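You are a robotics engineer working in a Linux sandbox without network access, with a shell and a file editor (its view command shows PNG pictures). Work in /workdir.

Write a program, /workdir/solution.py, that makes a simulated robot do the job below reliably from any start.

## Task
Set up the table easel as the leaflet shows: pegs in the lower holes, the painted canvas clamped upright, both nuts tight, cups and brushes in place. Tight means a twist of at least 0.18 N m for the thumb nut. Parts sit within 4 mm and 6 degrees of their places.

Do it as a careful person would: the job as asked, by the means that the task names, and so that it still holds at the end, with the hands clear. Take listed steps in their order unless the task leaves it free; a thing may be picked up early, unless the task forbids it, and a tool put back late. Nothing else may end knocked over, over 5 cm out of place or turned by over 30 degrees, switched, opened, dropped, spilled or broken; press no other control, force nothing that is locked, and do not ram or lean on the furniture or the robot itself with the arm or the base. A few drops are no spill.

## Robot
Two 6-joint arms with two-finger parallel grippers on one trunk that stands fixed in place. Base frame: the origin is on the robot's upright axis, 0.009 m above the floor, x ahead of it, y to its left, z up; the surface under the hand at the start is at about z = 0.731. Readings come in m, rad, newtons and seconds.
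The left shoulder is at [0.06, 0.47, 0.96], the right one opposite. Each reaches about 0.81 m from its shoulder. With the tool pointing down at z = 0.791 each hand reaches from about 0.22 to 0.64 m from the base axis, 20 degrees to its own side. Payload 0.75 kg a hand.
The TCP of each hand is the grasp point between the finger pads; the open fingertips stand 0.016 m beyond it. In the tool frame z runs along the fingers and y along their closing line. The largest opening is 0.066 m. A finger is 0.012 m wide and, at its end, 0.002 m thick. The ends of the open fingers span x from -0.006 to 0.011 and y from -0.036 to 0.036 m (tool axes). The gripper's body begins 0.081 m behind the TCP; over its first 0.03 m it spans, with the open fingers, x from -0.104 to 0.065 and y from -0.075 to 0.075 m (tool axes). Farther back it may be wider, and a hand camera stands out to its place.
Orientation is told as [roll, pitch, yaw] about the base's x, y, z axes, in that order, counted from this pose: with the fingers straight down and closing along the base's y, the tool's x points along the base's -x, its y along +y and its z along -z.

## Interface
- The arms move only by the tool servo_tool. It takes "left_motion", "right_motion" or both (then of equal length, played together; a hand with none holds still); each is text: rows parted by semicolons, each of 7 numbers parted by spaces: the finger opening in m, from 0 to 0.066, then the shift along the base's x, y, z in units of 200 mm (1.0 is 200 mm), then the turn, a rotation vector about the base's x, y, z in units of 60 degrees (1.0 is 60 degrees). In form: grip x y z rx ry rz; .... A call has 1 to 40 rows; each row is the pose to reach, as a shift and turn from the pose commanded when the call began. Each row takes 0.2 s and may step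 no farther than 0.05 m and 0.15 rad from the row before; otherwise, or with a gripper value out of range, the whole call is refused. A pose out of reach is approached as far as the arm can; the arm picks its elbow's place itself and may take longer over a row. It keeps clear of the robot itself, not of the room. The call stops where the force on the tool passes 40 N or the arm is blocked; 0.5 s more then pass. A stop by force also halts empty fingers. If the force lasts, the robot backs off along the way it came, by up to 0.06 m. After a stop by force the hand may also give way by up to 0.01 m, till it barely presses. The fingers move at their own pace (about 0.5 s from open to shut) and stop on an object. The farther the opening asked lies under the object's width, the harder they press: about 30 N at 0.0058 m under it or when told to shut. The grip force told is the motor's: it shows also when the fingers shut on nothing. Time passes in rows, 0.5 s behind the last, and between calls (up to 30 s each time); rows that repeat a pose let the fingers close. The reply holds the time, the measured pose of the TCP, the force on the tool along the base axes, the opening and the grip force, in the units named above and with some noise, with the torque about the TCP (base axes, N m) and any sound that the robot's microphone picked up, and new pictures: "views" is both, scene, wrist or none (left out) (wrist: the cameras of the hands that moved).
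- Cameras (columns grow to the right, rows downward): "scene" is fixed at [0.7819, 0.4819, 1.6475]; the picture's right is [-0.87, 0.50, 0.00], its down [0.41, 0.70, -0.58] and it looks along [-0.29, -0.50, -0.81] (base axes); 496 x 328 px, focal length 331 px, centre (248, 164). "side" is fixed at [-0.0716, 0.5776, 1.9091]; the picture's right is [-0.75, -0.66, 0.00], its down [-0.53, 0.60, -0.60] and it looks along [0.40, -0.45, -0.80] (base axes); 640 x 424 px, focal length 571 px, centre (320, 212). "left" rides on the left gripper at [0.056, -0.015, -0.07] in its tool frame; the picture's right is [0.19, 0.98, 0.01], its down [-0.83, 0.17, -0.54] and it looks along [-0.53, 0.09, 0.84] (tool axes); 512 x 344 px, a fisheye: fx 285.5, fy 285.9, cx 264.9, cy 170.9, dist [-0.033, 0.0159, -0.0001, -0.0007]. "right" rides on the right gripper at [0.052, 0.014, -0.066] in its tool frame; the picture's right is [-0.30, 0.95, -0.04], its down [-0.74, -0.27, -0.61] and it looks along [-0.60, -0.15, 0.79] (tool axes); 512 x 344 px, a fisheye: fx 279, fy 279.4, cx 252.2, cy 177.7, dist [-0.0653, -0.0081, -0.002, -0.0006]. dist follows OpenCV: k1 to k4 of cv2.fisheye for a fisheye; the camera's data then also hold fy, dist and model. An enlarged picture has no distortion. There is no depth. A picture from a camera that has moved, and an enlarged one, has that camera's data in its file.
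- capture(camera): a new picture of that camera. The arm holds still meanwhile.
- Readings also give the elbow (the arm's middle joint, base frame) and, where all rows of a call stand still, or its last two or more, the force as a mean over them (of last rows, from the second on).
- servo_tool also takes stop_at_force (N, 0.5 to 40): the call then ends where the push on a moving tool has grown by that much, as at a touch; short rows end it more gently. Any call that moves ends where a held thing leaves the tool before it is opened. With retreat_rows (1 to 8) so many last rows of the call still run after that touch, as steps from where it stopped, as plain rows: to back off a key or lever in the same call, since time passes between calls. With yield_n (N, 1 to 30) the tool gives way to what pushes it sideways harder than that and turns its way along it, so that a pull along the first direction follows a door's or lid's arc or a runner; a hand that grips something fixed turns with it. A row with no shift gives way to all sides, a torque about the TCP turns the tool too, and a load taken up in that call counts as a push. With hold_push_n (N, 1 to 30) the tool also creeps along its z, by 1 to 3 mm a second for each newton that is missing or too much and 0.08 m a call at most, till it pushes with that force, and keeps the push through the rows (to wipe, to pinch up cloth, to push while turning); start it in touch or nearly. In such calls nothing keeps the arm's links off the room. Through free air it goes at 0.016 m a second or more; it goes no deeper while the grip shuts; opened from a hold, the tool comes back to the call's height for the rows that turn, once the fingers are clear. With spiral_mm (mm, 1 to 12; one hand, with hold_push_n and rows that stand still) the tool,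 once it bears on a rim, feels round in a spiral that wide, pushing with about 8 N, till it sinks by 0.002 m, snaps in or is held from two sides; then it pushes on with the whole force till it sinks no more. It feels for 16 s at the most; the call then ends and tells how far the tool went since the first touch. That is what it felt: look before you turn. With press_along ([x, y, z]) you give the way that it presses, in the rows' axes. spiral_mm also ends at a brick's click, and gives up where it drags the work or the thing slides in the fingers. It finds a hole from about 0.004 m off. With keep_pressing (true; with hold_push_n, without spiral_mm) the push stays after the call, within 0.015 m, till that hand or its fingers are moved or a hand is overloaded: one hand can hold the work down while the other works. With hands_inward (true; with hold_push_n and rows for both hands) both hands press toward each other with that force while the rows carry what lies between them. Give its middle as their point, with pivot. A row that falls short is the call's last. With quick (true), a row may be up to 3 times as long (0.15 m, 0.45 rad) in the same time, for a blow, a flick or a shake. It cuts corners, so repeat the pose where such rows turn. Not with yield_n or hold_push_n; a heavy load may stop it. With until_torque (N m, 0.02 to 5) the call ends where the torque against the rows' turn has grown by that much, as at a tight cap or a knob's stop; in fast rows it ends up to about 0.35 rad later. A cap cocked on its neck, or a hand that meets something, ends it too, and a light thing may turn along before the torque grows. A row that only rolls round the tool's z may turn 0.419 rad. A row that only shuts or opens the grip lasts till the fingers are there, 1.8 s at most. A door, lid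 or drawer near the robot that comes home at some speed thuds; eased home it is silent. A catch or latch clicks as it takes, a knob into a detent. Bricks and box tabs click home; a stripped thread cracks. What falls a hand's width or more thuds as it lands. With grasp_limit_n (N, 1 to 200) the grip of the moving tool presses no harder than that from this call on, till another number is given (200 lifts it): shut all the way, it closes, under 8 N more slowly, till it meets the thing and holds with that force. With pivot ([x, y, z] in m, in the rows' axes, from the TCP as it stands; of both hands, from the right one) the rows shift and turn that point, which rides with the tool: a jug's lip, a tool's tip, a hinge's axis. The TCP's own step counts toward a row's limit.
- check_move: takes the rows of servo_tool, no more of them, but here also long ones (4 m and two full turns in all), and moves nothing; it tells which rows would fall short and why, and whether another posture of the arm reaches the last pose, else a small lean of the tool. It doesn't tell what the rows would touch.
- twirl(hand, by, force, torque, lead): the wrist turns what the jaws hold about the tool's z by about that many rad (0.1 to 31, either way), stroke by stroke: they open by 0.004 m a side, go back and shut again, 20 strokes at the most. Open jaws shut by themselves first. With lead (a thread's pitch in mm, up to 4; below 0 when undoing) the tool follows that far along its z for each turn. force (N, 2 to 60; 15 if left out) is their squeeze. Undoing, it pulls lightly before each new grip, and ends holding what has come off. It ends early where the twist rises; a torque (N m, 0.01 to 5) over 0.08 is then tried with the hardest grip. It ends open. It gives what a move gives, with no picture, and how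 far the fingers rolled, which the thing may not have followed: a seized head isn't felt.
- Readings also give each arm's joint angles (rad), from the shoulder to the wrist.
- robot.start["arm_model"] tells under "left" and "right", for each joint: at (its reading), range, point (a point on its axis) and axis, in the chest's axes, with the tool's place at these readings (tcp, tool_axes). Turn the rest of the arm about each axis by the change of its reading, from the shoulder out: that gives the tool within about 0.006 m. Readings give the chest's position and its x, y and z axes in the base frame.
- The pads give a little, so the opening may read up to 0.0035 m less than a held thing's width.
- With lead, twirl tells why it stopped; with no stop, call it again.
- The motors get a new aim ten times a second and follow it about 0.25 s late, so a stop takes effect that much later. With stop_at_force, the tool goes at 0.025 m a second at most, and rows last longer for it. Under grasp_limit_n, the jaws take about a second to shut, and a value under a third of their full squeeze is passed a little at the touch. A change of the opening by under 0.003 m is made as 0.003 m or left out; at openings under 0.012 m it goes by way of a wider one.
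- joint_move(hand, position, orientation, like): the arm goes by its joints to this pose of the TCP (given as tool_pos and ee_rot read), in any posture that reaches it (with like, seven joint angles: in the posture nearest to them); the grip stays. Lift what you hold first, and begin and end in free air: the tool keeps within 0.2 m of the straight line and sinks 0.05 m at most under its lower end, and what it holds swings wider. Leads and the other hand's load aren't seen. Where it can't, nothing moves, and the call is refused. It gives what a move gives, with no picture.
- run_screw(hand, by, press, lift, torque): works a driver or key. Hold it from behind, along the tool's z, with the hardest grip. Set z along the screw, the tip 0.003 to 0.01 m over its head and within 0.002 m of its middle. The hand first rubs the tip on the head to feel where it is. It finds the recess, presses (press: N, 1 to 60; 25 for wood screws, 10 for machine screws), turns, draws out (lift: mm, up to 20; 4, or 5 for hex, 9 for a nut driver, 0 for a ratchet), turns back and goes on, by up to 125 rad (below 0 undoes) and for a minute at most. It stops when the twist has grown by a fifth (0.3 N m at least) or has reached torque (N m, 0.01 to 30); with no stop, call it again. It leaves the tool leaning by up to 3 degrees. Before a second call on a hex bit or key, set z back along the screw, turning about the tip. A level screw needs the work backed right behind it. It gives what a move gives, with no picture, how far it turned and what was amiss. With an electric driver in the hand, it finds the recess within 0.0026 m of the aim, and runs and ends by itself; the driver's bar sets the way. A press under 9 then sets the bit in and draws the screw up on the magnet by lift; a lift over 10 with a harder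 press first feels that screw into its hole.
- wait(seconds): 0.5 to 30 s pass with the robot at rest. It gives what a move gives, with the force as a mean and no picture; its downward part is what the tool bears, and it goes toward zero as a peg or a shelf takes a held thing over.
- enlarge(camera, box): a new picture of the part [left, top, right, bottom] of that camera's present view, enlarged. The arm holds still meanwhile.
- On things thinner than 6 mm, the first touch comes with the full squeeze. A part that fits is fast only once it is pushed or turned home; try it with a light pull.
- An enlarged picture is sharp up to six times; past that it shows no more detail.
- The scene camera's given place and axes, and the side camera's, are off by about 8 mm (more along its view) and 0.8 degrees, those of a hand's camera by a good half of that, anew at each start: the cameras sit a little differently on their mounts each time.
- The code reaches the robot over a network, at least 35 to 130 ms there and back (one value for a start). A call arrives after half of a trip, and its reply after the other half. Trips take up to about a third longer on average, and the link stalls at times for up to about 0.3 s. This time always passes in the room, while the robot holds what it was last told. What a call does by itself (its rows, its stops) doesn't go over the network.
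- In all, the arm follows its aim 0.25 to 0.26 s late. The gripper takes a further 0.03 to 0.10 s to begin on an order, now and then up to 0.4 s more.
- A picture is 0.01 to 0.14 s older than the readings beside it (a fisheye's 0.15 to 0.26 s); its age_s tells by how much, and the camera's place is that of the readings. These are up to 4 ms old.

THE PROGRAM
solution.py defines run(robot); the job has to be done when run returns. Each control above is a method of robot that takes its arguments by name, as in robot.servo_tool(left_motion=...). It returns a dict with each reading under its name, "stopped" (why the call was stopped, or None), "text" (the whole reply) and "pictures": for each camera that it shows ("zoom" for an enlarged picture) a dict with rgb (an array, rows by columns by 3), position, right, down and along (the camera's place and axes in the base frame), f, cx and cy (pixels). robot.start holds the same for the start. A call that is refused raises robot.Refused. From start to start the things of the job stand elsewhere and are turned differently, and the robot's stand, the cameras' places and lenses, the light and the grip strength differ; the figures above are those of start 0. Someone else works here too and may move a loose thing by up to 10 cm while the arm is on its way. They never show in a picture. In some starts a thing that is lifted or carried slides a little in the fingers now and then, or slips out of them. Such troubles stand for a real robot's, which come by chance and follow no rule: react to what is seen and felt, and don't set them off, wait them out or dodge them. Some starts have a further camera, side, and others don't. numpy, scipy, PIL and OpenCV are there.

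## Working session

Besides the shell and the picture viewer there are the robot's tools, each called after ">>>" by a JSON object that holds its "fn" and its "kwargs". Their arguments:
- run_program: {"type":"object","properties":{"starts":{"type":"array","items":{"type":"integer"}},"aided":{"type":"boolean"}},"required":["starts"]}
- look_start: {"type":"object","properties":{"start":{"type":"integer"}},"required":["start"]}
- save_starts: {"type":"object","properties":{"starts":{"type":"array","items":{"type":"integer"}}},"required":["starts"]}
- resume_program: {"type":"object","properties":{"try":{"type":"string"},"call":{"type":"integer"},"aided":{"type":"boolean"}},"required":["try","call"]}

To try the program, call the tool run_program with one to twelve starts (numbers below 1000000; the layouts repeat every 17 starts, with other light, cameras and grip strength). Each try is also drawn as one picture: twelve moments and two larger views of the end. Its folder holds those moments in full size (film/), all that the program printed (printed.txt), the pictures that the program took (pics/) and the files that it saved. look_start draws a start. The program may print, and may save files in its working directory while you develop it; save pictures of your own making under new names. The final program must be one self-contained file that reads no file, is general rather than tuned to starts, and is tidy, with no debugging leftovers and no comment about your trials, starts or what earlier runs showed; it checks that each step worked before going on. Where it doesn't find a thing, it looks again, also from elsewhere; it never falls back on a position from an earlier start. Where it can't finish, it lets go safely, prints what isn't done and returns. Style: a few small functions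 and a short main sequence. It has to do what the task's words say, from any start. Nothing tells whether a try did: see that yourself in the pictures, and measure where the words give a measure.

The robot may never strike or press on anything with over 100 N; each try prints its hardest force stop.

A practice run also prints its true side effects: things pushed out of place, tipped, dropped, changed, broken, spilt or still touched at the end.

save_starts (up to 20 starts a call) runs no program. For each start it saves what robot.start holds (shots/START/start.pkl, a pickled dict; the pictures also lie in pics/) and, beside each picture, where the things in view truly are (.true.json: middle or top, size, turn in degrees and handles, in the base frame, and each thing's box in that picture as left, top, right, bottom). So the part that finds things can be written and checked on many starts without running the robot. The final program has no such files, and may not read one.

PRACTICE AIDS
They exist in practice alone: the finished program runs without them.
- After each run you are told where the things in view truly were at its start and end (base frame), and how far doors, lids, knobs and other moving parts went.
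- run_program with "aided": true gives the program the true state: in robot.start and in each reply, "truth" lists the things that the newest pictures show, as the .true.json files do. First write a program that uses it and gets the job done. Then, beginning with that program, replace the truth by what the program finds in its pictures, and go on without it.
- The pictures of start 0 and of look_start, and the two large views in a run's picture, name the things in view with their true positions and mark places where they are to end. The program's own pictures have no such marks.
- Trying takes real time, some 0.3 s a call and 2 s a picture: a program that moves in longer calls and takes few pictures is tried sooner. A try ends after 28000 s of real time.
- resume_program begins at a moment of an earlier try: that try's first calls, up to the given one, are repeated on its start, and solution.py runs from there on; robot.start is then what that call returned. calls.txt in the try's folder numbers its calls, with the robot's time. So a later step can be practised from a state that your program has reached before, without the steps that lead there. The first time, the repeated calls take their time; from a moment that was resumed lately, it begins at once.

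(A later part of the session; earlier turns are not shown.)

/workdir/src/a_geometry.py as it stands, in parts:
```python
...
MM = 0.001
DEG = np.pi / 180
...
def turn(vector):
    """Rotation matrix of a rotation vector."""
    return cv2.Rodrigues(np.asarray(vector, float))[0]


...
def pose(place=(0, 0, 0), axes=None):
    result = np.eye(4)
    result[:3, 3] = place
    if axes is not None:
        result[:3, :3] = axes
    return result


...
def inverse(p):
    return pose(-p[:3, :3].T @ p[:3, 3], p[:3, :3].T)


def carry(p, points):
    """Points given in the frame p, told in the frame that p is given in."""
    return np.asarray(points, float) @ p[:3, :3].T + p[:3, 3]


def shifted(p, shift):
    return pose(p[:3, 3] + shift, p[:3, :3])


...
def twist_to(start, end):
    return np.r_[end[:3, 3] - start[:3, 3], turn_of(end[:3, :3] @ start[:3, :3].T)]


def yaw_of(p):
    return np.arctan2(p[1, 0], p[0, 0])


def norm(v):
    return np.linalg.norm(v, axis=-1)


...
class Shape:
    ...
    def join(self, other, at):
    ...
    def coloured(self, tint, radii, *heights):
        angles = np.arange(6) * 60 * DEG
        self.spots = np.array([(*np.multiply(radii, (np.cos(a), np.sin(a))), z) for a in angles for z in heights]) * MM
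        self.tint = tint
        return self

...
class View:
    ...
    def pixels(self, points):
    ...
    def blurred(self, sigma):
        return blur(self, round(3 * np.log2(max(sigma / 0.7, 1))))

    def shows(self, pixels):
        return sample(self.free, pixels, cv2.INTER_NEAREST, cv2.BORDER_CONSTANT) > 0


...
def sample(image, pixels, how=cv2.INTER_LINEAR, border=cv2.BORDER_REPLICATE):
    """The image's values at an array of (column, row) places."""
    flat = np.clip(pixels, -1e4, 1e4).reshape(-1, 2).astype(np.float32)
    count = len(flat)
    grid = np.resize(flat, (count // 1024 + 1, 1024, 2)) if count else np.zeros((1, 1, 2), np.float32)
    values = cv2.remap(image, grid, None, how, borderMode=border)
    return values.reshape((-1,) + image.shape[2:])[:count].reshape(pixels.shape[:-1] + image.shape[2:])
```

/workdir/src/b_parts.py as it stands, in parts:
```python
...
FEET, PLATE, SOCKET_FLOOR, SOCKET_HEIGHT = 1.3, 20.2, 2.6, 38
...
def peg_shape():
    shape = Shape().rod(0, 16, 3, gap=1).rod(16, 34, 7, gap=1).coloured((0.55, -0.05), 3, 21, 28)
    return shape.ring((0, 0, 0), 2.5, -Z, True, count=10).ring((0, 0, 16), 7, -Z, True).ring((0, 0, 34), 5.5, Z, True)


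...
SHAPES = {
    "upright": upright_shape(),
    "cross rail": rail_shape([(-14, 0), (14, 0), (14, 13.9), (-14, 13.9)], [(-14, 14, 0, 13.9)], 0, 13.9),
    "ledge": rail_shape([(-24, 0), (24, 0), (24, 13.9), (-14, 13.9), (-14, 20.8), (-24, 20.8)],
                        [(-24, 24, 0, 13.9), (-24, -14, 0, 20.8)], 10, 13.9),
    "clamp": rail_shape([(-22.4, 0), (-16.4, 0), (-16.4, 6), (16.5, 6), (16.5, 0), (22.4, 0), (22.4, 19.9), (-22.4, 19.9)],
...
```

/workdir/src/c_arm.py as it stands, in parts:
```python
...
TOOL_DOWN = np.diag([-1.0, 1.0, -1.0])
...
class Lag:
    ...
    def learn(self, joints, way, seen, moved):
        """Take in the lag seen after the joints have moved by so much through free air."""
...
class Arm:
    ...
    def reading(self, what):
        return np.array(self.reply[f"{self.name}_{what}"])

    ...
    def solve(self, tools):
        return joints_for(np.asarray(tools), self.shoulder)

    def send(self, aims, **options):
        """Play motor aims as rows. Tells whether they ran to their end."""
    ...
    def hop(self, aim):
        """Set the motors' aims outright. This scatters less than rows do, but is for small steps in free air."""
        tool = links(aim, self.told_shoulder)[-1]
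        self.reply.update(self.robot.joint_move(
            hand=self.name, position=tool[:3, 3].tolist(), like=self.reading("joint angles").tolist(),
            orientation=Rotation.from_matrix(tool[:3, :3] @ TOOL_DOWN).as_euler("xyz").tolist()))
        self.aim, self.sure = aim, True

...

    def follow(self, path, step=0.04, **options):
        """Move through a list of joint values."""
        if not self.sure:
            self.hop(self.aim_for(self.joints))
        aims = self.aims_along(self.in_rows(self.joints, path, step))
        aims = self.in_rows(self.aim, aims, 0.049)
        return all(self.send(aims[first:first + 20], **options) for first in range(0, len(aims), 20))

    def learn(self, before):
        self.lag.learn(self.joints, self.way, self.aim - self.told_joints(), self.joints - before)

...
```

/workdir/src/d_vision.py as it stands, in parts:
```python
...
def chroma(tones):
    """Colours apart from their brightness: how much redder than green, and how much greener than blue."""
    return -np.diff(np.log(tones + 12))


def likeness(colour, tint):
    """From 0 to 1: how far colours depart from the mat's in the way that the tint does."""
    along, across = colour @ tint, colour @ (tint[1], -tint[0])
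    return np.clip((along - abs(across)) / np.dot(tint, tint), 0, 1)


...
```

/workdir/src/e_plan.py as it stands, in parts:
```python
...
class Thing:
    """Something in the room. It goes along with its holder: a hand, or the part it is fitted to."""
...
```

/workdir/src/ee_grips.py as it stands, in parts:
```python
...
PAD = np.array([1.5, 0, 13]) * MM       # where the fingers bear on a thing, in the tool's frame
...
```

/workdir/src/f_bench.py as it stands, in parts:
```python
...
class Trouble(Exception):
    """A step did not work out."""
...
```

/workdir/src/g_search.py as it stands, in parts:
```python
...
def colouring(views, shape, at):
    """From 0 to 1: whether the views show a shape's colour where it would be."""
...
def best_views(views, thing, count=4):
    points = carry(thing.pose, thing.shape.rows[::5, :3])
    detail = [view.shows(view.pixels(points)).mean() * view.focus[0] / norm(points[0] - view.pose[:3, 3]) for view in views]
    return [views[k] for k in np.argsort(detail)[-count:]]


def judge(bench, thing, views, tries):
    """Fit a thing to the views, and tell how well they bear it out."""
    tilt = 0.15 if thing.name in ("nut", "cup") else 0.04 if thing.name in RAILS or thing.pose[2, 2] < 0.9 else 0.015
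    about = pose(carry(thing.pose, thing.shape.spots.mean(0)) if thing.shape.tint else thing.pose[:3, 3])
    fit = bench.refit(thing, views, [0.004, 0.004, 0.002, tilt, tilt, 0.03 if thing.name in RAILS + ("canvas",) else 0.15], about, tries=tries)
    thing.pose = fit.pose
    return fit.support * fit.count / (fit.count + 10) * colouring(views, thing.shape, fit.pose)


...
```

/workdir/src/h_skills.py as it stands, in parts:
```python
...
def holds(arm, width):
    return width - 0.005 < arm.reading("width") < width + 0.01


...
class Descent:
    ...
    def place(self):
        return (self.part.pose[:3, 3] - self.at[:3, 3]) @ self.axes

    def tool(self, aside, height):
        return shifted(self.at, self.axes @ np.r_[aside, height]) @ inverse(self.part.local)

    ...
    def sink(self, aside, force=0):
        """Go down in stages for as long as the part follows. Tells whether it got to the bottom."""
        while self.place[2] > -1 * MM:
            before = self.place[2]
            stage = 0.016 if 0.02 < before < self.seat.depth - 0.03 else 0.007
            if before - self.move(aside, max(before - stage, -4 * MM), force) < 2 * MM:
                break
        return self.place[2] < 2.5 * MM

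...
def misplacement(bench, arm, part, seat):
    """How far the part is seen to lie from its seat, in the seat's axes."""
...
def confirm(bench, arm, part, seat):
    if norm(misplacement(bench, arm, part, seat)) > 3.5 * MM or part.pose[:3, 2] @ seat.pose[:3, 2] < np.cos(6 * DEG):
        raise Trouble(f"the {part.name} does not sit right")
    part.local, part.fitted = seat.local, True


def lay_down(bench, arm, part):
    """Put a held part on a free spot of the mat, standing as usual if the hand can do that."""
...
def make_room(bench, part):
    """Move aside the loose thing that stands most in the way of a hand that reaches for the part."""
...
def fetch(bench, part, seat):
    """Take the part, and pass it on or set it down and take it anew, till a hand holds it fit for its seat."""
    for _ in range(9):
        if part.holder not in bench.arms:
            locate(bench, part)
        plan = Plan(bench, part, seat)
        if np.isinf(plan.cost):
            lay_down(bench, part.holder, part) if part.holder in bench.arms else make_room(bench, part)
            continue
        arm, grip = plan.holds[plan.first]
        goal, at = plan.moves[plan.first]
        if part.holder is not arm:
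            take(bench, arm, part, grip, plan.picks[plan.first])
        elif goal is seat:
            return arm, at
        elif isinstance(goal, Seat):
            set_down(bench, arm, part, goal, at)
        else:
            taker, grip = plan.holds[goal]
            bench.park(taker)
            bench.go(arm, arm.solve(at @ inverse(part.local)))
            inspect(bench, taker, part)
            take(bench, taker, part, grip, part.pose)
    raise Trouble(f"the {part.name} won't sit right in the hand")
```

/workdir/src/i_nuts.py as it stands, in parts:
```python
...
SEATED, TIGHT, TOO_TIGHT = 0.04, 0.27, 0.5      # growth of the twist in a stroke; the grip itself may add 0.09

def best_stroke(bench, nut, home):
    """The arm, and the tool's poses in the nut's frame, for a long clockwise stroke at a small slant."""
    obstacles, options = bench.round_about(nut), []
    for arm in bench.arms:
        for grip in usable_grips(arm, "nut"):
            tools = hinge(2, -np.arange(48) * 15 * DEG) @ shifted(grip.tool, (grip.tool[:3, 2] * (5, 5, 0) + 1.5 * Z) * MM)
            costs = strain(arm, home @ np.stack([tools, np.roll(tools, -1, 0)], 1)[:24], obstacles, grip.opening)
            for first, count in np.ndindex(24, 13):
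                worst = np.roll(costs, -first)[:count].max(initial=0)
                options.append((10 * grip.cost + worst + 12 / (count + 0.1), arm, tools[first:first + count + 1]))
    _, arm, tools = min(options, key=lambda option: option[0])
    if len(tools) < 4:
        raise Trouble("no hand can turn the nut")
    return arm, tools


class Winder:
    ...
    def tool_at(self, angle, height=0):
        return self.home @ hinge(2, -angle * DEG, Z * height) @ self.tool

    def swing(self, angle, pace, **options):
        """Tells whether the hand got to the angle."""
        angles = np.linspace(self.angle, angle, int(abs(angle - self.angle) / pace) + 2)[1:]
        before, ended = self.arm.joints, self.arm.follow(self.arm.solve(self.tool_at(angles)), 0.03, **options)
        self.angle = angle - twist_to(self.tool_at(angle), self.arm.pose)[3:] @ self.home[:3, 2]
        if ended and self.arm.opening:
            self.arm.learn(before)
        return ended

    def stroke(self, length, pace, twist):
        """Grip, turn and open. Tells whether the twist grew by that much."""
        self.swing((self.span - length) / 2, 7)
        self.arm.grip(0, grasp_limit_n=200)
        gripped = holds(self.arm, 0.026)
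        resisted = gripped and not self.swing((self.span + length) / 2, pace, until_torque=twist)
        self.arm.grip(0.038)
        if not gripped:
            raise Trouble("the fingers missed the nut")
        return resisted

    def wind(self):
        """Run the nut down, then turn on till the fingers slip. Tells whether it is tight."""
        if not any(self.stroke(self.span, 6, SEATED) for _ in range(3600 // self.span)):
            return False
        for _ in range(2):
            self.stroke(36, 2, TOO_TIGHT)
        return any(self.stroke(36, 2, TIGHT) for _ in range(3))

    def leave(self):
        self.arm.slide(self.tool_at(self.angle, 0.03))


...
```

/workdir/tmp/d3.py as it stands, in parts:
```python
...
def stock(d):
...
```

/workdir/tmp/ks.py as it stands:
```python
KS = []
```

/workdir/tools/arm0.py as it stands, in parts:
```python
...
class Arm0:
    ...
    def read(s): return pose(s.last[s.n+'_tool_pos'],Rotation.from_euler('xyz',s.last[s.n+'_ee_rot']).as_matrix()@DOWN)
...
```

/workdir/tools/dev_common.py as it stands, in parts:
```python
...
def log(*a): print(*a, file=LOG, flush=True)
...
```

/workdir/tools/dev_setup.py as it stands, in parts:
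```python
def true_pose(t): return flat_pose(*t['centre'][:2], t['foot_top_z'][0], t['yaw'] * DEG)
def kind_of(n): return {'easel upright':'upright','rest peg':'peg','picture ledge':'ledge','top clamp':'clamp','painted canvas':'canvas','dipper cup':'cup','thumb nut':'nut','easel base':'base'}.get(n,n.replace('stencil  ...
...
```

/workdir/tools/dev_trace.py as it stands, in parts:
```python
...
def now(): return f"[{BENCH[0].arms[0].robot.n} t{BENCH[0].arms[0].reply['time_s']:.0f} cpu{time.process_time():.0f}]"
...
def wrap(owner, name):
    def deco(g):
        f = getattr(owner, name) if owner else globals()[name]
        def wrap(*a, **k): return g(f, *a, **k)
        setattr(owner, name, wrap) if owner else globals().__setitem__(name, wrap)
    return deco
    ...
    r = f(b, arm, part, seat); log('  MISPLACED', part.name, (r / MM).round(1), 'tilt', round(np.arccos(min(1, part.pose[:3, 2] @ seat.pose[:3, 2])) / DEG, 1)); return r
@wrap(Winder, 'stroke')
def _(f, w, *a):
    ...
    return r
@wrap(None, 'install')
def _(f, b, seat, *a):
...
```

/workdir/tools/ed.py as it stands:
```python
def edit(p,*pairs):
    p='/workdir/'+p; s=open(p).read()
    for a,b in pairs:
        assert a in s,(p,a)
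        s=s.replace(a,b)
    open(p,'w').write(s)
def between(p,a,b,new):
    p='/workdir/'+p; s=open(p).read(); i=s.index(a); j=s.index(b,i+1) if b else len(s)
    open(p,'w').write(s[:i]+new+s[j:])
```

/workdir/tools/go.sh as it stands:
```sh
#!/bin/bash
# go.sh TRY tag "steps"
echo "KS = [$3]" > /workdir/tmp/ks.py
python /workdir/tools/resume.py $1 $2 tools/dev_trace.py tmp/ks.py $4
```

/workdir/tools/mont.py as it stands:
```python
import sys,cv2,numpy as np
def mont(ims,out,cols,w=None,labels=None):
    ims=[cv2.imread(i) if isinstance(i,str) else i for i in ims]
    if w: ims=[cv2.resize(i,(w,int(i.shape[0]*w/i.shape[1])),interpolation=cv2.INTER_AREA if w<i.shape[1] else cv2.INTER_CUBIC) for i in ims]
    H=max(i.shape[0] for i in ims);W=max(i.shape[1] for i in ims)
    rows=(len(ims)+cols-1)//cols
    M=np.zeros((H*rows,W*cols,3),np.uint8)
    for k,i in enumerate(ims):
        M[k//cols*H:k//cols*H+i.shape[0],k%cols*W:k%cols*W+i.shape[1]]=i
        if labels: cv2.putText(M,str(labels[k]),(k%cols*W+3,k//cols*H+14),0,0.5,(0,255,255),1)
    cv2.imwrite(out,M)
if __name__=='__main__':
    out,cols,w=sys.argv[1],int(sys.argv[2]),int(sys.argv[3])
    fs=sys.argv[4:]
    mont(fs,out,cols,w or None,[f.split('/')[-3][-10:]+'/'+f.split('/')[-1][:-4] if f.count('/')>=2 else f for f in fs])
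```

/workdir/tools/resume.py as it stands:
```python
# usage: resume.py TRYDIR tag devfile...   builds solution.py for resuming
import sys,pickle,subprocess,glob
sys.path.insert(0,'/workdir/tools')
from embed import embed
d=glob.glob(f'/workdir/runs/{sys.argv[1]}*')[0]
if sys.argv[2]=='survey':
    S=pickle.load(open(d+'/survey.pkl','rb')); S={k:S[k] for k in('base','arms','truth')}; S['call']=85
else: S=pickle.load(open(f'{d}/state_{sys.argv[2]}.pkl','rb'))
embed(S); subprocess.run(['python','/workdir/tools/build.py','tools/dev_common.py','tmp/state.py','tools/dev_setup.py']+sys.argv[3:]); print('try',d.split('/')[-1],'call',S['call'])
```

```bash
cd /workdir && grep -n "peg" runs/041_start3/log.txt | cut -c1-170 | head -40; ls runs/041_start3 | head -60 | tr '\n' ' '; cat tmp/d3.py; sed -n 1,80p tools/lib.py
```

```text
17:  likeliest peg (False,) 0.61 [310. -34. 752.] 0 tilt 0
18:    0 search peg moved [-0.3  0.2  0.  -0.1  0.2 -0.2] sup 0.89 99
19:  likeliest peg (False,) 0.61 [310. -34. 752.] 0 tilt 0
20:    0 search peg moved [-0.1  0.2  0.  -0.3  0.1  0. ] sup 0.9 123
21:  likeliest peg (False,) 0.25 [ 291. -229.  751.] 4 tilt 0
22:    0 search peg moved [ 0.   0.6  0.   0.1 -0.1 -0.2] sup 0.86 97
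23:  likeliest peg (False,) 0.29 [ 291. -229.  751.] 0 tilt 1
24:    0 search peg moved [-0.1  0.3 -0.2  0.4  0.2  0. ] sup 0.91 130
73:STEP 3 peg [422 t741 cpu96]
74:    11 locate peg moved [ 0.2 -0.3 -0.2 -0.  -0.   0.5] sup 0.88 142
75:    11 locate peg moved [ 0.1 -0.1  0.  -0.   0.  -0.6] sup 0.83 138
76:  TROUBLE [436 t764 cpu97] ('the peg has gone',) ['_run_code', '<module>', 'run', 'install', 'fetch', 'locate']
77:  likeliest peg (False,) 0.49 [310. -34. 751.] 0 tilt 0
78:    11 search peg moved [ 0.   0.3  0.1 -0.1 -0.1  0. ] sup 0.91 124
79:  likeliest peg (True,) 0.49 [310. -34. 751.] 0 tilt 0
80:    11 search peg moved [ 0.3  0.2  0.1 -0.1 -0.2  0.7] sup 0.89 120
81:  likeliest peg (False,) 0.31 [310. -34. 751.] 0 tilt 0
82:    11 search peg moved [ 0.1  0.3  0.2 -0.1  0.3  0.1] sup 0.91 136
83:  likeliest peg (True,) 0.31 [310. -34. 751.] 0 tilt 0
84:    11 search peg moved [ 0.   0.3  0.3  0.1  0.2 -0.3] sup 0.9 146
85:  TROUBLE [558 t975 cpu118] ('the peg is not to be found',) ['_run_code', '<module>', 'run', 'install', 'loose_part', 'look_for']
calls.txt film film.png fit001.pkl log.txt pics printed.txt solution.py state_end.pkl state_s0.pkl state_s1.pkl state_s2.pkl state_s3.pkl v001_check_hold_upright.jpg v002_line_up_upright.jpg v003_line_up_upright.jpg v004_misplacement_upright.jpg v005_check_hold_upright.jpg v006_line_up_upright.jpg v007_line_up_upright.jpg v008_misplacement_upright.jpg v009_line_up_crossrail.jpg v010_line_up_crossrail.jpg v011_misplacement_crossrail.jpg exec(open('/workdir/tools/lib.py').read())
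def stock(d):
    S=pickle.load(open(f'{d}/survey.pkl','rb')); V=[unpack(v) for v in S['views']]; Wv=[unpack(v[0]) for v in S['sight']]
    b=Bench(fake(0)); b.base=Thing('base',BASE,S['base']); b.floor=S['base'][2,3]-FEET*MM
    for v in V+Wv: v.arm=b.arms[v.name=='right']
    b.furnish(Wv); c0=[np.median(a.casts,0) for a in b.arms]
    for a in b.arms: a.casts=[]
    for v in V+V: b.balance(v)
    print(c0,[np.median(a.casts,0) for a in b.arms])
    return S,b,V+Wv
if __name__=='__main__':
  _l=likeliest
  def likeliest(b,g,name,ways):
    t=time.time(); s,th=_l(b,g,name,ways); T=[(W@true_pose(t),t) for t in tr if kind_of(t['name'])==name]; at=th.pose
    e=min([(round(norm(at[:2,3]-x[:2,3])/MM),round(abs(wrapped(yaw_of(at)-yaw_of(x),2*np.pi/len(spins(name))))/DEG),t['tilt']) for x,t in T])
    print(f' {name[:6]} {s:.2f}'+(f' {e}' if e[0]>7 or e[1]>8 or e[2] else '')+(f' T{np.arccos(at[2,2])/DEG:.0f}' if at[2,2]<.998 else ''),end=';'); return max(s,SURE) if s>.45 else 0,th
  for d in sys.argv[1:]:
    S,b,V=stock(d); tr=S['truth']; W=shifted(S['base'],-Z*FEET*MM)@inverse(true_pose(tr[0])); t=time.time()
    names=sorted([s.name for s in leaflet_steps(b.base)], key=lambda name: -sum(half.prod() for _, half in SHAPES[name].boxes))
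    print(search(b,names,V,b.mat.pose[:3,3],(.3,.56)),d,round(time.time()-t),[round(yaw_of(t.pose)/DEG) for t in b.things if t.name=='canvas'])
import sys,glob,pickle,os,time
sys.path[:0]=['/workdir/tools']
for _f in sorted(glob.glob('/workdir/src/*.py')): exec(compile(open(_f).read(),_f,'exec'))
from mont import mont
np.set_printoptions(precision=2,suppress=True,linewidth=190)
U6=np.repeat([MM,DEG],3)
class FakeRobot:
    def __init__(s,start): s.start=start
def fake(n=0): return FakeRobot(pickle.load(open(f'/workdir/shots/{n}/start.pkl','rb')))
def draw(v,items,scale=1,mask=True):
    im=v.rgb[...,::-1].copy()
    if mask: im[v.free==0]=im[v.free==0]*.7+(60,0,0)
    im=cv2.resize(im,None,fx=scale,fy=scale,interpolation=cv2.INTER_CUBIC)
    for sh,T in items:
        eye=carry(inverse(T),v.pose[:3,3]);p=sh.outline(eye)[0];p=p[~sh.hides(eye,p)]
        for u in v.pixels(carry(T,p)):
            if abs(u).max()<3000: cv2.circle(im,tuple(((u+.5)*scale*4-2).round().astype(int).tolist()),3,(0,255,0),-1,cv2.LINE_AA,2)
    return im
def true_pose(t): return flat_pose(*t['centre'][:2],t['foot_top_z'][0],t['yaw']*DEG)
def unpack(d):
    v=View(dict(rgb=d['rgb'],right=X,down=Y,along=Z,position=X,f=1,cx=0,cy=0));v.pose=d['pose'];v.focus=d['focus'];v.centre=d['centre'];v.dist=d['dist'];v.opening=d['opening'];v.told_joints=d['told'];v.name=d['arm'];v.mount=d['mount'];v.told_mount=d['told_mount']
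    mask_fingers(v,d['mount']);return v
def kind_of(n): return {'easel upright':'upright','rest peg':'peg','picture ledge':'ledge','top clamp':'clamp','painted canvas':'canvas','dipper cup':'cup','thumb nut':'nut','easel base':'base'}.get(n,n.replace('stencil ',''))
```

```bash
cd /workdir && ls runs/041_start3/pics | wc -l; ls runs/041_start3/pics | sed -n 1,6p; ls runs/041_start3/pics | grep -E "^(42[0-9]|43[0-9])" ; cat tools/mont.py; grep -nE "^ *(42[3-9]|43[0-6])" runs/041_start3/calls.txt | cut -c1-120
```

```text
282
000_left.json
000_left.png
000_right.json
000_right.png
000_scene.json
000_scene.png
423_zoom.json
423_zoom.png
428_zoom.json
428_zoom.png
430_left.json
430_left.png
import sys,cv2,numpy as np
def mont(ims,out,cols,w=None,labels=None):
    ims=[cv2.imread(i) if isinstance(i,str) else i for i in ims]
    if w: ims=[cv2.resize(i,(w,int(i.shape[0]*w/i.shape[1])),interpolation=cv2.INTER_AREA if w<i.shape[1] else cv2.INTER_CUBIC) for i in ims]
    H=max(i.shape[0] for i in ims);W=max(i.shape[1] for i in ims)
    rows=(len(ims)+cols-1)//cols
    M=np.zeros((H*rows,W*cols,3),np.uint8)
    for k,i in enumerate(ims):
        M[k//cols*H:k//cols*H+i.shape[0],k%cols*W:k%cols*W+i.shape[1]]=i
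        if labels: cv2.putText(M,str(labels[k]),(k%cols*W+3,k//cols*H+14),0,0.5,(0,255,255),1)
    cv2.imwrite(out,M)
if __name__=='__main__':
    out,cols,w=sys.argv[1],int(sys.argv[2]),int(sys.argv[3])
    fs=sys.argv[4:]
    mont(fs,out,cols,w or None,[f.split('/')[-3][-10:]+'/'+f.split('/')[-1][:-4] if f.count('/')>=2 else f for f in fs])
423:423 745.6 s servo_tool
424:424 747.2 s servo_tool
425:425 750.5 s servo_tool
426:426 751.6 s wait
427:427 751.7 s enlarge
428:428 755.5 s servo_tool
429:429 756.6 s wait
430:430 756.8 s enlarge
431:431 758.9 s servo_tool
432:432 760.0 s wait
433:433 760.1 s enlarge
434:434 763.4 s servo_tool
435:435 764.5 s wait
436:436 764.6 s enlarge
```

```bash
cd /workdir && ls runs/041_start3/pics/*.png | sed 's/.*\///' | tr '\n' ' ' | cut -c1-2500
```

```text
000_left.png 000_right.png 000_scene.png 000_side.png 007_left.png 010_left.png 014_left.png 019_right.png 022_right.png 026_right.png 031_zoom.png 035_zoom.png 039_zoom.png 046_zoom.png 050_zoom.png 056_zoom.png 060_zoom.png 064_zoom.png 069_zoom.png 072_zoom.png 076_zoom.png 079_zoom.png 083_zoom.png 086_zoom.png 091_zoom.png 094_zoom.png 098_zoom.png 103_zoom.png 106_zoom.png 112_zoom.png 115_zoom.png 119_zoom.png 123_zoom.png 128_zoom.png 131_zoom.png 135_zoom.png 138_zoom.png 141_zoom.png 145_zoom.png 148_zoom.png 151_zoom.png 155_zoom.png 158_zoom.png 161_zoom.png 165_zoom.png 168_zoom.png 171_zoom.png 175_zoom.png 179_zoom.png 182_zoom.png 187_zoom.png 190_zoom.png 193_zoom.png 197_zoom.png 200_zoom.png 203_zoom.png 208_zoom.png 211_zoom.png 214_zoom.png 219_zoom.png 223_zoom.png 226_zoom.png 230_zoom.png 234_zoom.png 237_zoom.png 240_zoom.png 243_zoom.png 246_zoom.png 250_zoom.png 253_zoom.png 257_zoom.png 260_zoom.png 265_zoom.png 276_left.png 279_zoom.png 285_zoom.png 288_zoom.png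 290_left.png 325_zoom.png 329_zoom.png 335_zoom.png 339_zoom.png 342_zoom.png 354_right.png 357_zoom.png 362_zoom.png 367_zoom.png 369_right.png 390_zoom.png 393_zoom.png 398_zoom.png 402_zoom.png 406_zoom.png 413_left.png 416_zoom.png 423_zoom.png 428_zoom.png 430_left.png 462_zoom.png 465_zoom.png 470_zoom.png 473_zoom.png 476_zoom.png 479_zoom.png 484_zoom.png 487_zoom.png 492_zoom.png 495_zoom.png 498_zoom.png 502_zoom.png 506_zoom.png 509_zoom.png 513_zoom.png 516_zoom.png 519_zoom.png 523_zoom.png 526_zoom.png 529_zoom.png 533_zoom.png 536_zoom.png 539_zoom.png 542_zoom.png 545_zoom.png 548_zoom.png 553_zoom.png 556_zoom.png 559_zoom.png 564_zoom.png 567_zoom.png 570_zoom.png 574_zoom.png 578_zoom.png 581_zoom.png 584_zoom.png 587_zoom.png 590_zoom.png 593_zoom.png 597_zoom.png 600_zoom.png 603_zoom.png 606_zoom.png 
```

```bash
cd /workdir && P=runs/041_start3/pics; python tools/mont.py tmp/m.png 4 330 $P/470_zoom.png $P/473_zoom.png $P/476_zoom.png $P/479_zoom.png $P/141_zoom.png $P/145_zoom.png $P/148_zoom.png $P/151_zoom.png
```

```text
(no output)
```

View /workdir/tmp/m.png

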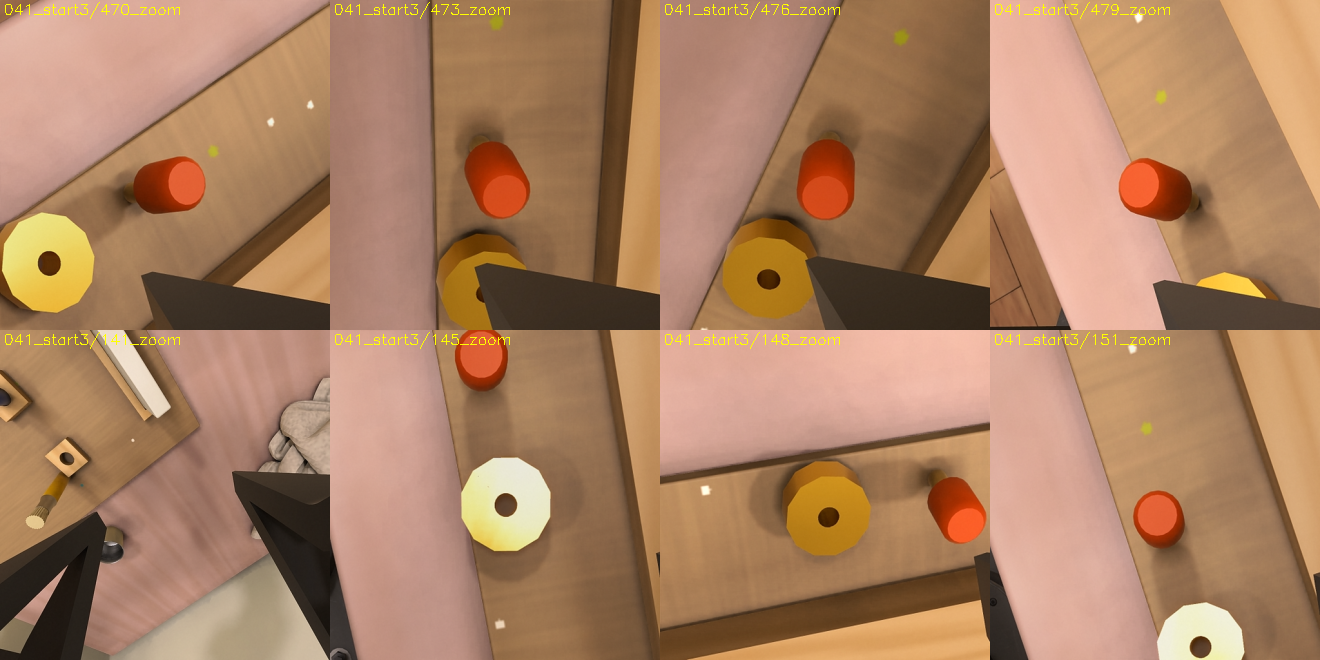

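```bash
cd /workdir && ls runs/*/survey.pkl | tr '\n' ' '; cat > tmp/c1.py <<'E'
exec(open('/workdir/tmp/d3.py').read().split("if __name__")[0])
for d in sys.argv[1:]:
    S,b,V=stock(d); tr=S['truth']; W=shifted(S['base'],-Z*FEET*MM)@inverse(true_pose(tr[0]))
    out=[]
    for t in tr:
        n=kind_of(t['name'])
        if n=='base' or SHAPES[n].tint is None or n in ('canvas',): continue
        th=Thing(n,SHAPES[n],W@true_pose(t)); vs=best_views(V,th); judge(b,th,vs,1)
        c=[]
        for v in vs:
            px=v.pixels(carry(th.pose,th.shape.spots)); c+=list(chroma(sample(v.blurred(1),px[v.shows(px)]))-v.cast)
        if c: out.append(f"{n[:3]} {np.median(c,0)[0]:.2f} {np.median(c,0)[1]:.2f}")
    print(d[-7:],' | '.join(sorted(out)))
E
python tmp/c1.py $(ls -d runs/03[3-6]*/ | while read d; do [ -f $d/survey.pkl ] && echo ${d%/}; done) 2>&1 | cut -c1-220
```

```text
runs/013_start0/survey.pkl runs/013_start8/survey.pkl runs/020_start10/survey.pkl runs/020_start12/survey.pkl runs/020_start15/survey.pkl runs/020_start2/survey.pkl runs/020_start6/survey.pkl runs/036_start21/survey.pkl runs/036_start24/survey.pkl runs/036_start25/survey.pkl runs/036_start28/survey.pkl runs/036_start29/survey.pkl runs/036_start32/survey.pkl [array([0.28, 0.3 ], dtype=float32), array([0.26, 0.28], dtype=float32)] [array([0.29, 0.26], dtype=float32), array([0.25, 0.23], dtype=float32)]
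start21 blu -0.35 -0.64 | cup -0.16 -0.28 | cup -0.16 -0.28 | gre -0.59 0.35 | nut 0.10 0.48 | peg 0.68 -0.22 | peg 0.77 -0.18 | yel 0.22 0.67
[array([0.24, 0.28], dtype=float32), array([0.25, 0.31], dtype=float32)] [array([0.25, 0.28], dtype=float32), array([0.24, 0.28], dtype=float32)]
start24 blu -0.39 -0.64 | cup -0.14 -0.27 | cup -0.17 -0.30 | gre -0.64 0.30 | nut 0.08 0.99 | peg 0.69 -0.09 | peg 0.83 -0.04 | yel 0.13 0.51
[array([0.33, 0.17], dtype=float32), array([0.3 , 0.17], dtype=float32)] [array([0.31, 0.15], dtype=float32), array([0.3 , 0.14], dtype=float32)]
start25 blu -0.40 -0.47 | cup -0.21 -0.15 | cup -0.23 -0.18 | gre -0.65 0.47 | nut 0.07 0.62 | peg 0.51 -0.06 | peg 0.61 -0.01 | yel 0.15 0.72
[array([0.18, 0.32], dtype=float32), array([0.19, 0.29], dtype=float32)] [array([0.18, 0.31], dtype=float32), array([0.17, 0.28], dtype=float32)]
start28 blu -0.37 -0.68 | cup -0.14 -0.29 | cup -0.15 -0.31 | gre -0.57 0.29 | nut 0.11 0.45 | peg 0.84 -0.33 | peg 0.86 -0.31 | yel 0.18 0.64
[array([0.25, 0.28], dtype=float32), array([0.32, 0.33], dtype=float32)] [array([0.26, 0.26], dtype=float32), array([0.32, 0.28], dtype=float32)]
start29 blu -0.45 -0.65 | cup -0.15 -0.25 | cup -0.15 -0.26 | gre -0.57 0.30 | nut 0.19 0.68 | peg 0.47 0.02 | peg 0.54 0.09 | yel 0.24 0.76
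[array([0.2 , 0.17], dtype=float32), array([0.21, 0.16], dtype=float32)] [array([0.2 , 0.15], dtype=float32), array([0.2 , 0.14], dtype=float32)]
start32 blu -0.30 -0.55 | cup -0.13 -0.15 | cup -0.15 -0.19 | gre -0.65 0.36 | nut 0.10 0.48 | peg 0.65 0.05 | peg 0.65 0.10 | yel 0.08 0.57
```

```bash
cd /workdir && cat > tmp/e.py <<'E'
import sys; sys.path.insert(0,'tools')
from ed import *
edit('src/d_vision.py',("(along - abs(across))","(along - 0.6 * abs(across))"))
edit('src/b_parts.py',("coloured((0.55, -0.05)","coloured((0.55, 0.02)"))
edit('src/g_search.py',("* colouring(views, thing.shape, fit.pose)","* (0.55 + 0.45 * colouring(views, thing.shape, fit.pose))"))
edit('src/c_arm.py',("def follow(self, path, step=0.04, **options):","def follow(self, path, step=0.04, rows=20, **options):"),
("return all(self.send(aims[first:first + 20], **options) for first in range(0, len(aims), 20))","return all(self.send(aims[first:first + rows], **options) for first in range(0, len(aims), rows))"),
("""            orientation=Rotation.from_matrix(tool[:3, :3] @ TOOL_DOWN).as_euler("xyz").tolist()))""","""            orientation=roll_pitch_yaw(tool[:3, :3] @ TOOL_DOWN)))"""))
edit('src/a_geometry.py',("def norm(v):","""def roll_pitch_yaw(axes):
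    rest = turn(-Z * yaw_of(axes)) @ axes
    return np.arctan2([-rest[1, 2], -rest[2, 0], axes[1, 0]], [rest[1, 1], rest[0, 0], axes[0, 0]]).tolist()


def norm(v):"""))
edit('src/h_skills.py',("""    if norm(misplacement(bench, arm, part, seat)) > 3.5 * MM or part.pose[:3, 2] @ seat.pose[:3, 2] < np.cos(6 * DEG):
""","""    limits = np.array([3 if part.name == "canvas" else 4.5, 4.5, 3.5]) * MM
    if (abs(misplacement(bench, arm, part, seat)) > limits).any() or part.pose[:3, 2] @ seat.pose[:3, 2] < np.cos(6 * DEG):
"""),
("""        if np.isinf(plan.cost):
            lay_down(bench, part.holder, part) if part.holder in bench.arms else make_room(bench, part)
            continue
        arm, grip = plan.holds[plan.first]
        goal, at = plan.moves[plan.first]
        if part.holder is not arm:
""","""        arm, grip = plan.holds[plan.first]
        goal, at = plan.moves.get(plan.first, (None, None))
        if np.isinf(plan.cost) and part.holder in bench.arms:
            lay_down(bench, part.holder, part)
        elif np.isinf(plan.cost):
            make_room(bench, part)
        elif part.holder is not arm:
"""),
("return self.place[2] < 2.5 * MM","return self.place[2] < min(3 * MM, 1.5 * MM + self.seat.depth / 4) or not self.seat.depth"))
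between('src/i_nuts.py','    def swing(','    def leave(','''    def swing(self, angle, pace, **options):
        """Tells whether the hand got to the angle."""
        angles = np.linspace(self.angle, angle, int(abs(angle - self.angle) / pace) + 2)[1:]
        before, ended = self.arm.joints, self.arm.follow(self.arm.solve(self.tool_at(angles)), 0.033, 40, **options)
        self.angle = angle - twist_to(self.tool_at(angle), self.arm.pose)[3:] @ self.home[:3, 2] / DEG
        if ended and self.arm.opening:
            self.arm.learn(before)
        return ended

    def stroke(self, length, pace, twist):
        """Grip, turn and open. Tells whether the twist grew by that much within a short stroke."""
        start = (self.span - length) / 2
        self.swing(start, 7)
        self.arm.grip(0, grasp_limit_n=200)
        gripped = holds(self.arm, 0.026)
        resisted = gripped and not self.swing(start + length, pace, until_torque=twist)
        self.arm.grip(0.038)
        if not gripped:
            raise Trouble("the fingers missed the nut")
        return resisted and self.angle < start + SHORT_STROKE + 4

    def wind(self):
        """Run the nut down, then turn on till the fingers slip. Tells whether it is tight."""
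        if not any(self.stroke(self.span, 6, SEATED) for _ in range(3600 // self.span)):
            return False
        for _ in range(2):
            self.stroke(SHORT_STROKE, 2, TOO_TIGHT)
        return any(self.stroke(SHORT_STROKE, 2, TIGHT) for _ in range(3))

''')
edit('src/i_nuts.py',("\n\ndef best_stroke","SHORT_STROKE = 36               # degrees\n\n\ndef best_stroke"),("np.ndindex(24, 13)","np.ndindex(24, 12)"))
E
python tmp/e.py; python - <<'E'
exec(open('/workdir/tools/lib.py').read())
for r in Rotation.random(5,1): print(np.array(roll_pitch_yaw(r.as_matrix()))-r.as_euler('xyz'))
r=Rotation.from_euler('xyz',[.3,np.pi/2,1]); print((Rotation.from_euler('xyz',roll_pitch_yaw(r.as_matrix()))*r.inv()).magnitude())
E
sed -n 1,12p src/i_nuts.py; grep -B3 -A3 -n "^810 \|^807 " runs/041_start8/calls.txt | cut -c1-150
```

```text
[-0.  0.  0.]
[ 0. -0. -0.]
[0. 0. 0.]
[ 0.  0. -0.]
[ 0. -0.  0.]
1.1443916996305596e-16


# ---------------------------------------------------------------- turning the nuts

THREAD = 7 * MM                 # a nut's way from where it is set on to the head rail
SEATED, TIGHT, TOO_TIGHT = 0.04, 0.27, 0.5      # growth of the twist in a stroke; the grip itself may add 0.09
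SHORT_STROKE = 36               # degrees


def best_stroke(bench, nut, home):
    """The arm, and the tool's poses in the nut's frame, for a long clockwise stroke at a small slant."""
    obstacles, options = bench.round_about(nut), []
804-804 1314.8 s servo_tool
805-805 1315.5 s servo_tool
806-806 1316.3 s joint_move
807:807 1318.7 s servo_tool
808-808 1319.9 s servo_tool
809-809 1321.6 s servo_tool
810:810 1323.2 s servo_tool
811-811 1324.0 s joint_move
812-812 1328.6 s servo_tool
813-813 1329.8 s servo_tool
```

```bash
cd /workdir && cat > tmp/e.py <<'E'
import sys; sys.path.insert(0,'tools')
from ed import *
between('src/i_nuts.py','    def stroke(','    def leave(','''    def stroke(self, twist, length=36, pace=2):
        """Grip, turn by length in steps of pace (degrees) and open. Tells whether the twist grew by that much."""
        self.swing((self.span - length) / 2, 7)
        self.arm.grip(0, grasp_limit_n=200)
        gripped = holds(self.arm, 0.026)
        resisted = gripped and not self.swing((self.span + length) / 2, pace, until_torque=twist)
        self.arm.grip(0.038)
        if not gripped:
            raise Trouble("the fingers missed the nut")
        return resisted

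    def wind(self):
        """Run the nut down, then turn on till the fingers slip. Tells whether it is tight."""
        if not any(self.stroke(SEATED, self.span, 6) and self.stroke(SEATED) for _ in range(3600 // self.span)):
            return False
        for _ in range(2):
            self.stroke(TOO_TIGHT)
        return any(self.stroke(TIGHT) for _ in range(3))

''')
edit('src/i_nuts.py',("SHORT_STROKE = 36               # degrees\n",""),("0.04, 0.27","0.12, 0.27"))
between('tools/dev_trace.py',"@wrap(Winder, 'stroke')","@wrap(None, 'install')","""@wrap(Winder, 'swing')
def _(f, w, *a, **k):
    r = f(w, *a, **k)
    if k:
        w.count = getattr(w, 'count', 0) + 1
        if not r or a[1] == 2 or w.count % 6 == 1: log('    stroke', w.count, w.arm.name, w.span, a, k['until_torque'], 'STOP' if not r else '', round(w.angle), ((carry(inverse(w.tool_at(w.angle)) @ w.arm.pose, PAD) - PAD) @ w.tool[:3, :3].T / MM).round(1), 'T', (w.arm.reading('ft_torque') @ w.home[:3, 2]).round(2), 'F', (w.arm.reading('wrist_force') @ w.home[:3, :3]).round(), w.arm.reading('width'), now())
    return r
""")
E
python tmp/e.py; tools/go.sh 041_start8 n9 "9,10,11,12,13,14,15"
```

```text
2118 lines
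try 041_start8 call 760
```

>>> {"fn": "resume_program", "kwargs": {"try": "041_start8", "call": 760}}

```text
start 8: the program ran to its end; ended at 2517 s after 722 calls; force stops 0; side effects: none; picture: runs/042_start8/film.png
truly, at the start (base frame, m): easel base middle [0.424, -0.158, 0.781], turned -72.0 degrees; easel upright middle [0.576, -0.032, 0.867], turned 87.0 degrees; rest peg middle [0.284, -0.07, 0.767], turned -51.0 degrees; easel upright middle [0.569, -0.172, 0.867], turned -96.0 degrees; rest peg middle [0.499, -0.415, 0.767], turned -54.0 degrees; cross rail middle [0.302, 0.176, 0.757], turned 86.0 degrees; picture ledge middle [0.425, 0.164, 0.76], turned 81.0 degrees; top clamp middle [0.517, 0.159, 0.76], turned -82.0 degrees; head rail middle [0.595, 0.209, 0.756], turned 132.0 degrees; painted canvas middle [0.568, -0.407, 0.8], turned 87.0 degrees; dipper cup middle [0.285, -0.118, 0.769], turned 32.0 degrees; dipper cup middle [0.367, -0.482, 0.769], turned -72.0 degrees; blue stencil brush middle [0.468, -0.402, 0.81], turned 85.0 degrees; green stencil brush middle [0.449, -0.33, 0.805], turned -77.0 degrees; yellow stencil brush middle [0.465, -0.467, 0.8], turned -9.0 degrees; thumb nut middle [0.285, -0.283, 0.757], turned -3.0 degrees
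truly, at the end (base frame, m): easel base middle [0.433, -0.159, 0.781], turned -72.0 degrees; easel upright middle [0.467, -0.211, 0.89], turned 108.0 degrees; rest peg middle [0.412, -0.102, 0.833], turned 118.0 degrees; easel upright middle [0.431, -0.097, 0.89], turned -72.0 degrees; rest peg middle [0.437, -0.22, 0.829], turned -125.0 degrees; cross rail middle [0.436, -0.158, 0.816], turned 108.0 degrees; picture ledge middle [0.432, -0.16, 0.848], turned -73.0 degrees; top clamp middle [0.455, -0.152, 0.953], turned -72.0 degrees; head rail middle [0.467, -0.147, 0.989], turned 108.0 degrees; painted canvas middle [0.439, -0.16, 0.901], turned -72.0 degrees; dipper cup middle [0.363, -0.054, 0.777], turned 56.0 degrees; dipper cup middle [0.429, -0.032, 0.777], turned 148.0 degrees; blue stencil brush middle [0.516, -0.264, 0.818], turned 124.0 degrees; green stencil brush middle [0.472, -0.279, 0.813], turned -64.0 degrees; yellow stencil brush middle [0.428, -0.293, 0.808], turned -82.0 degrees; thumb nut middle [0.45, -0.09, 1.003], turned 144.0 degrees
fitted 16 [1482 t2517 cpu31] MB 333
```

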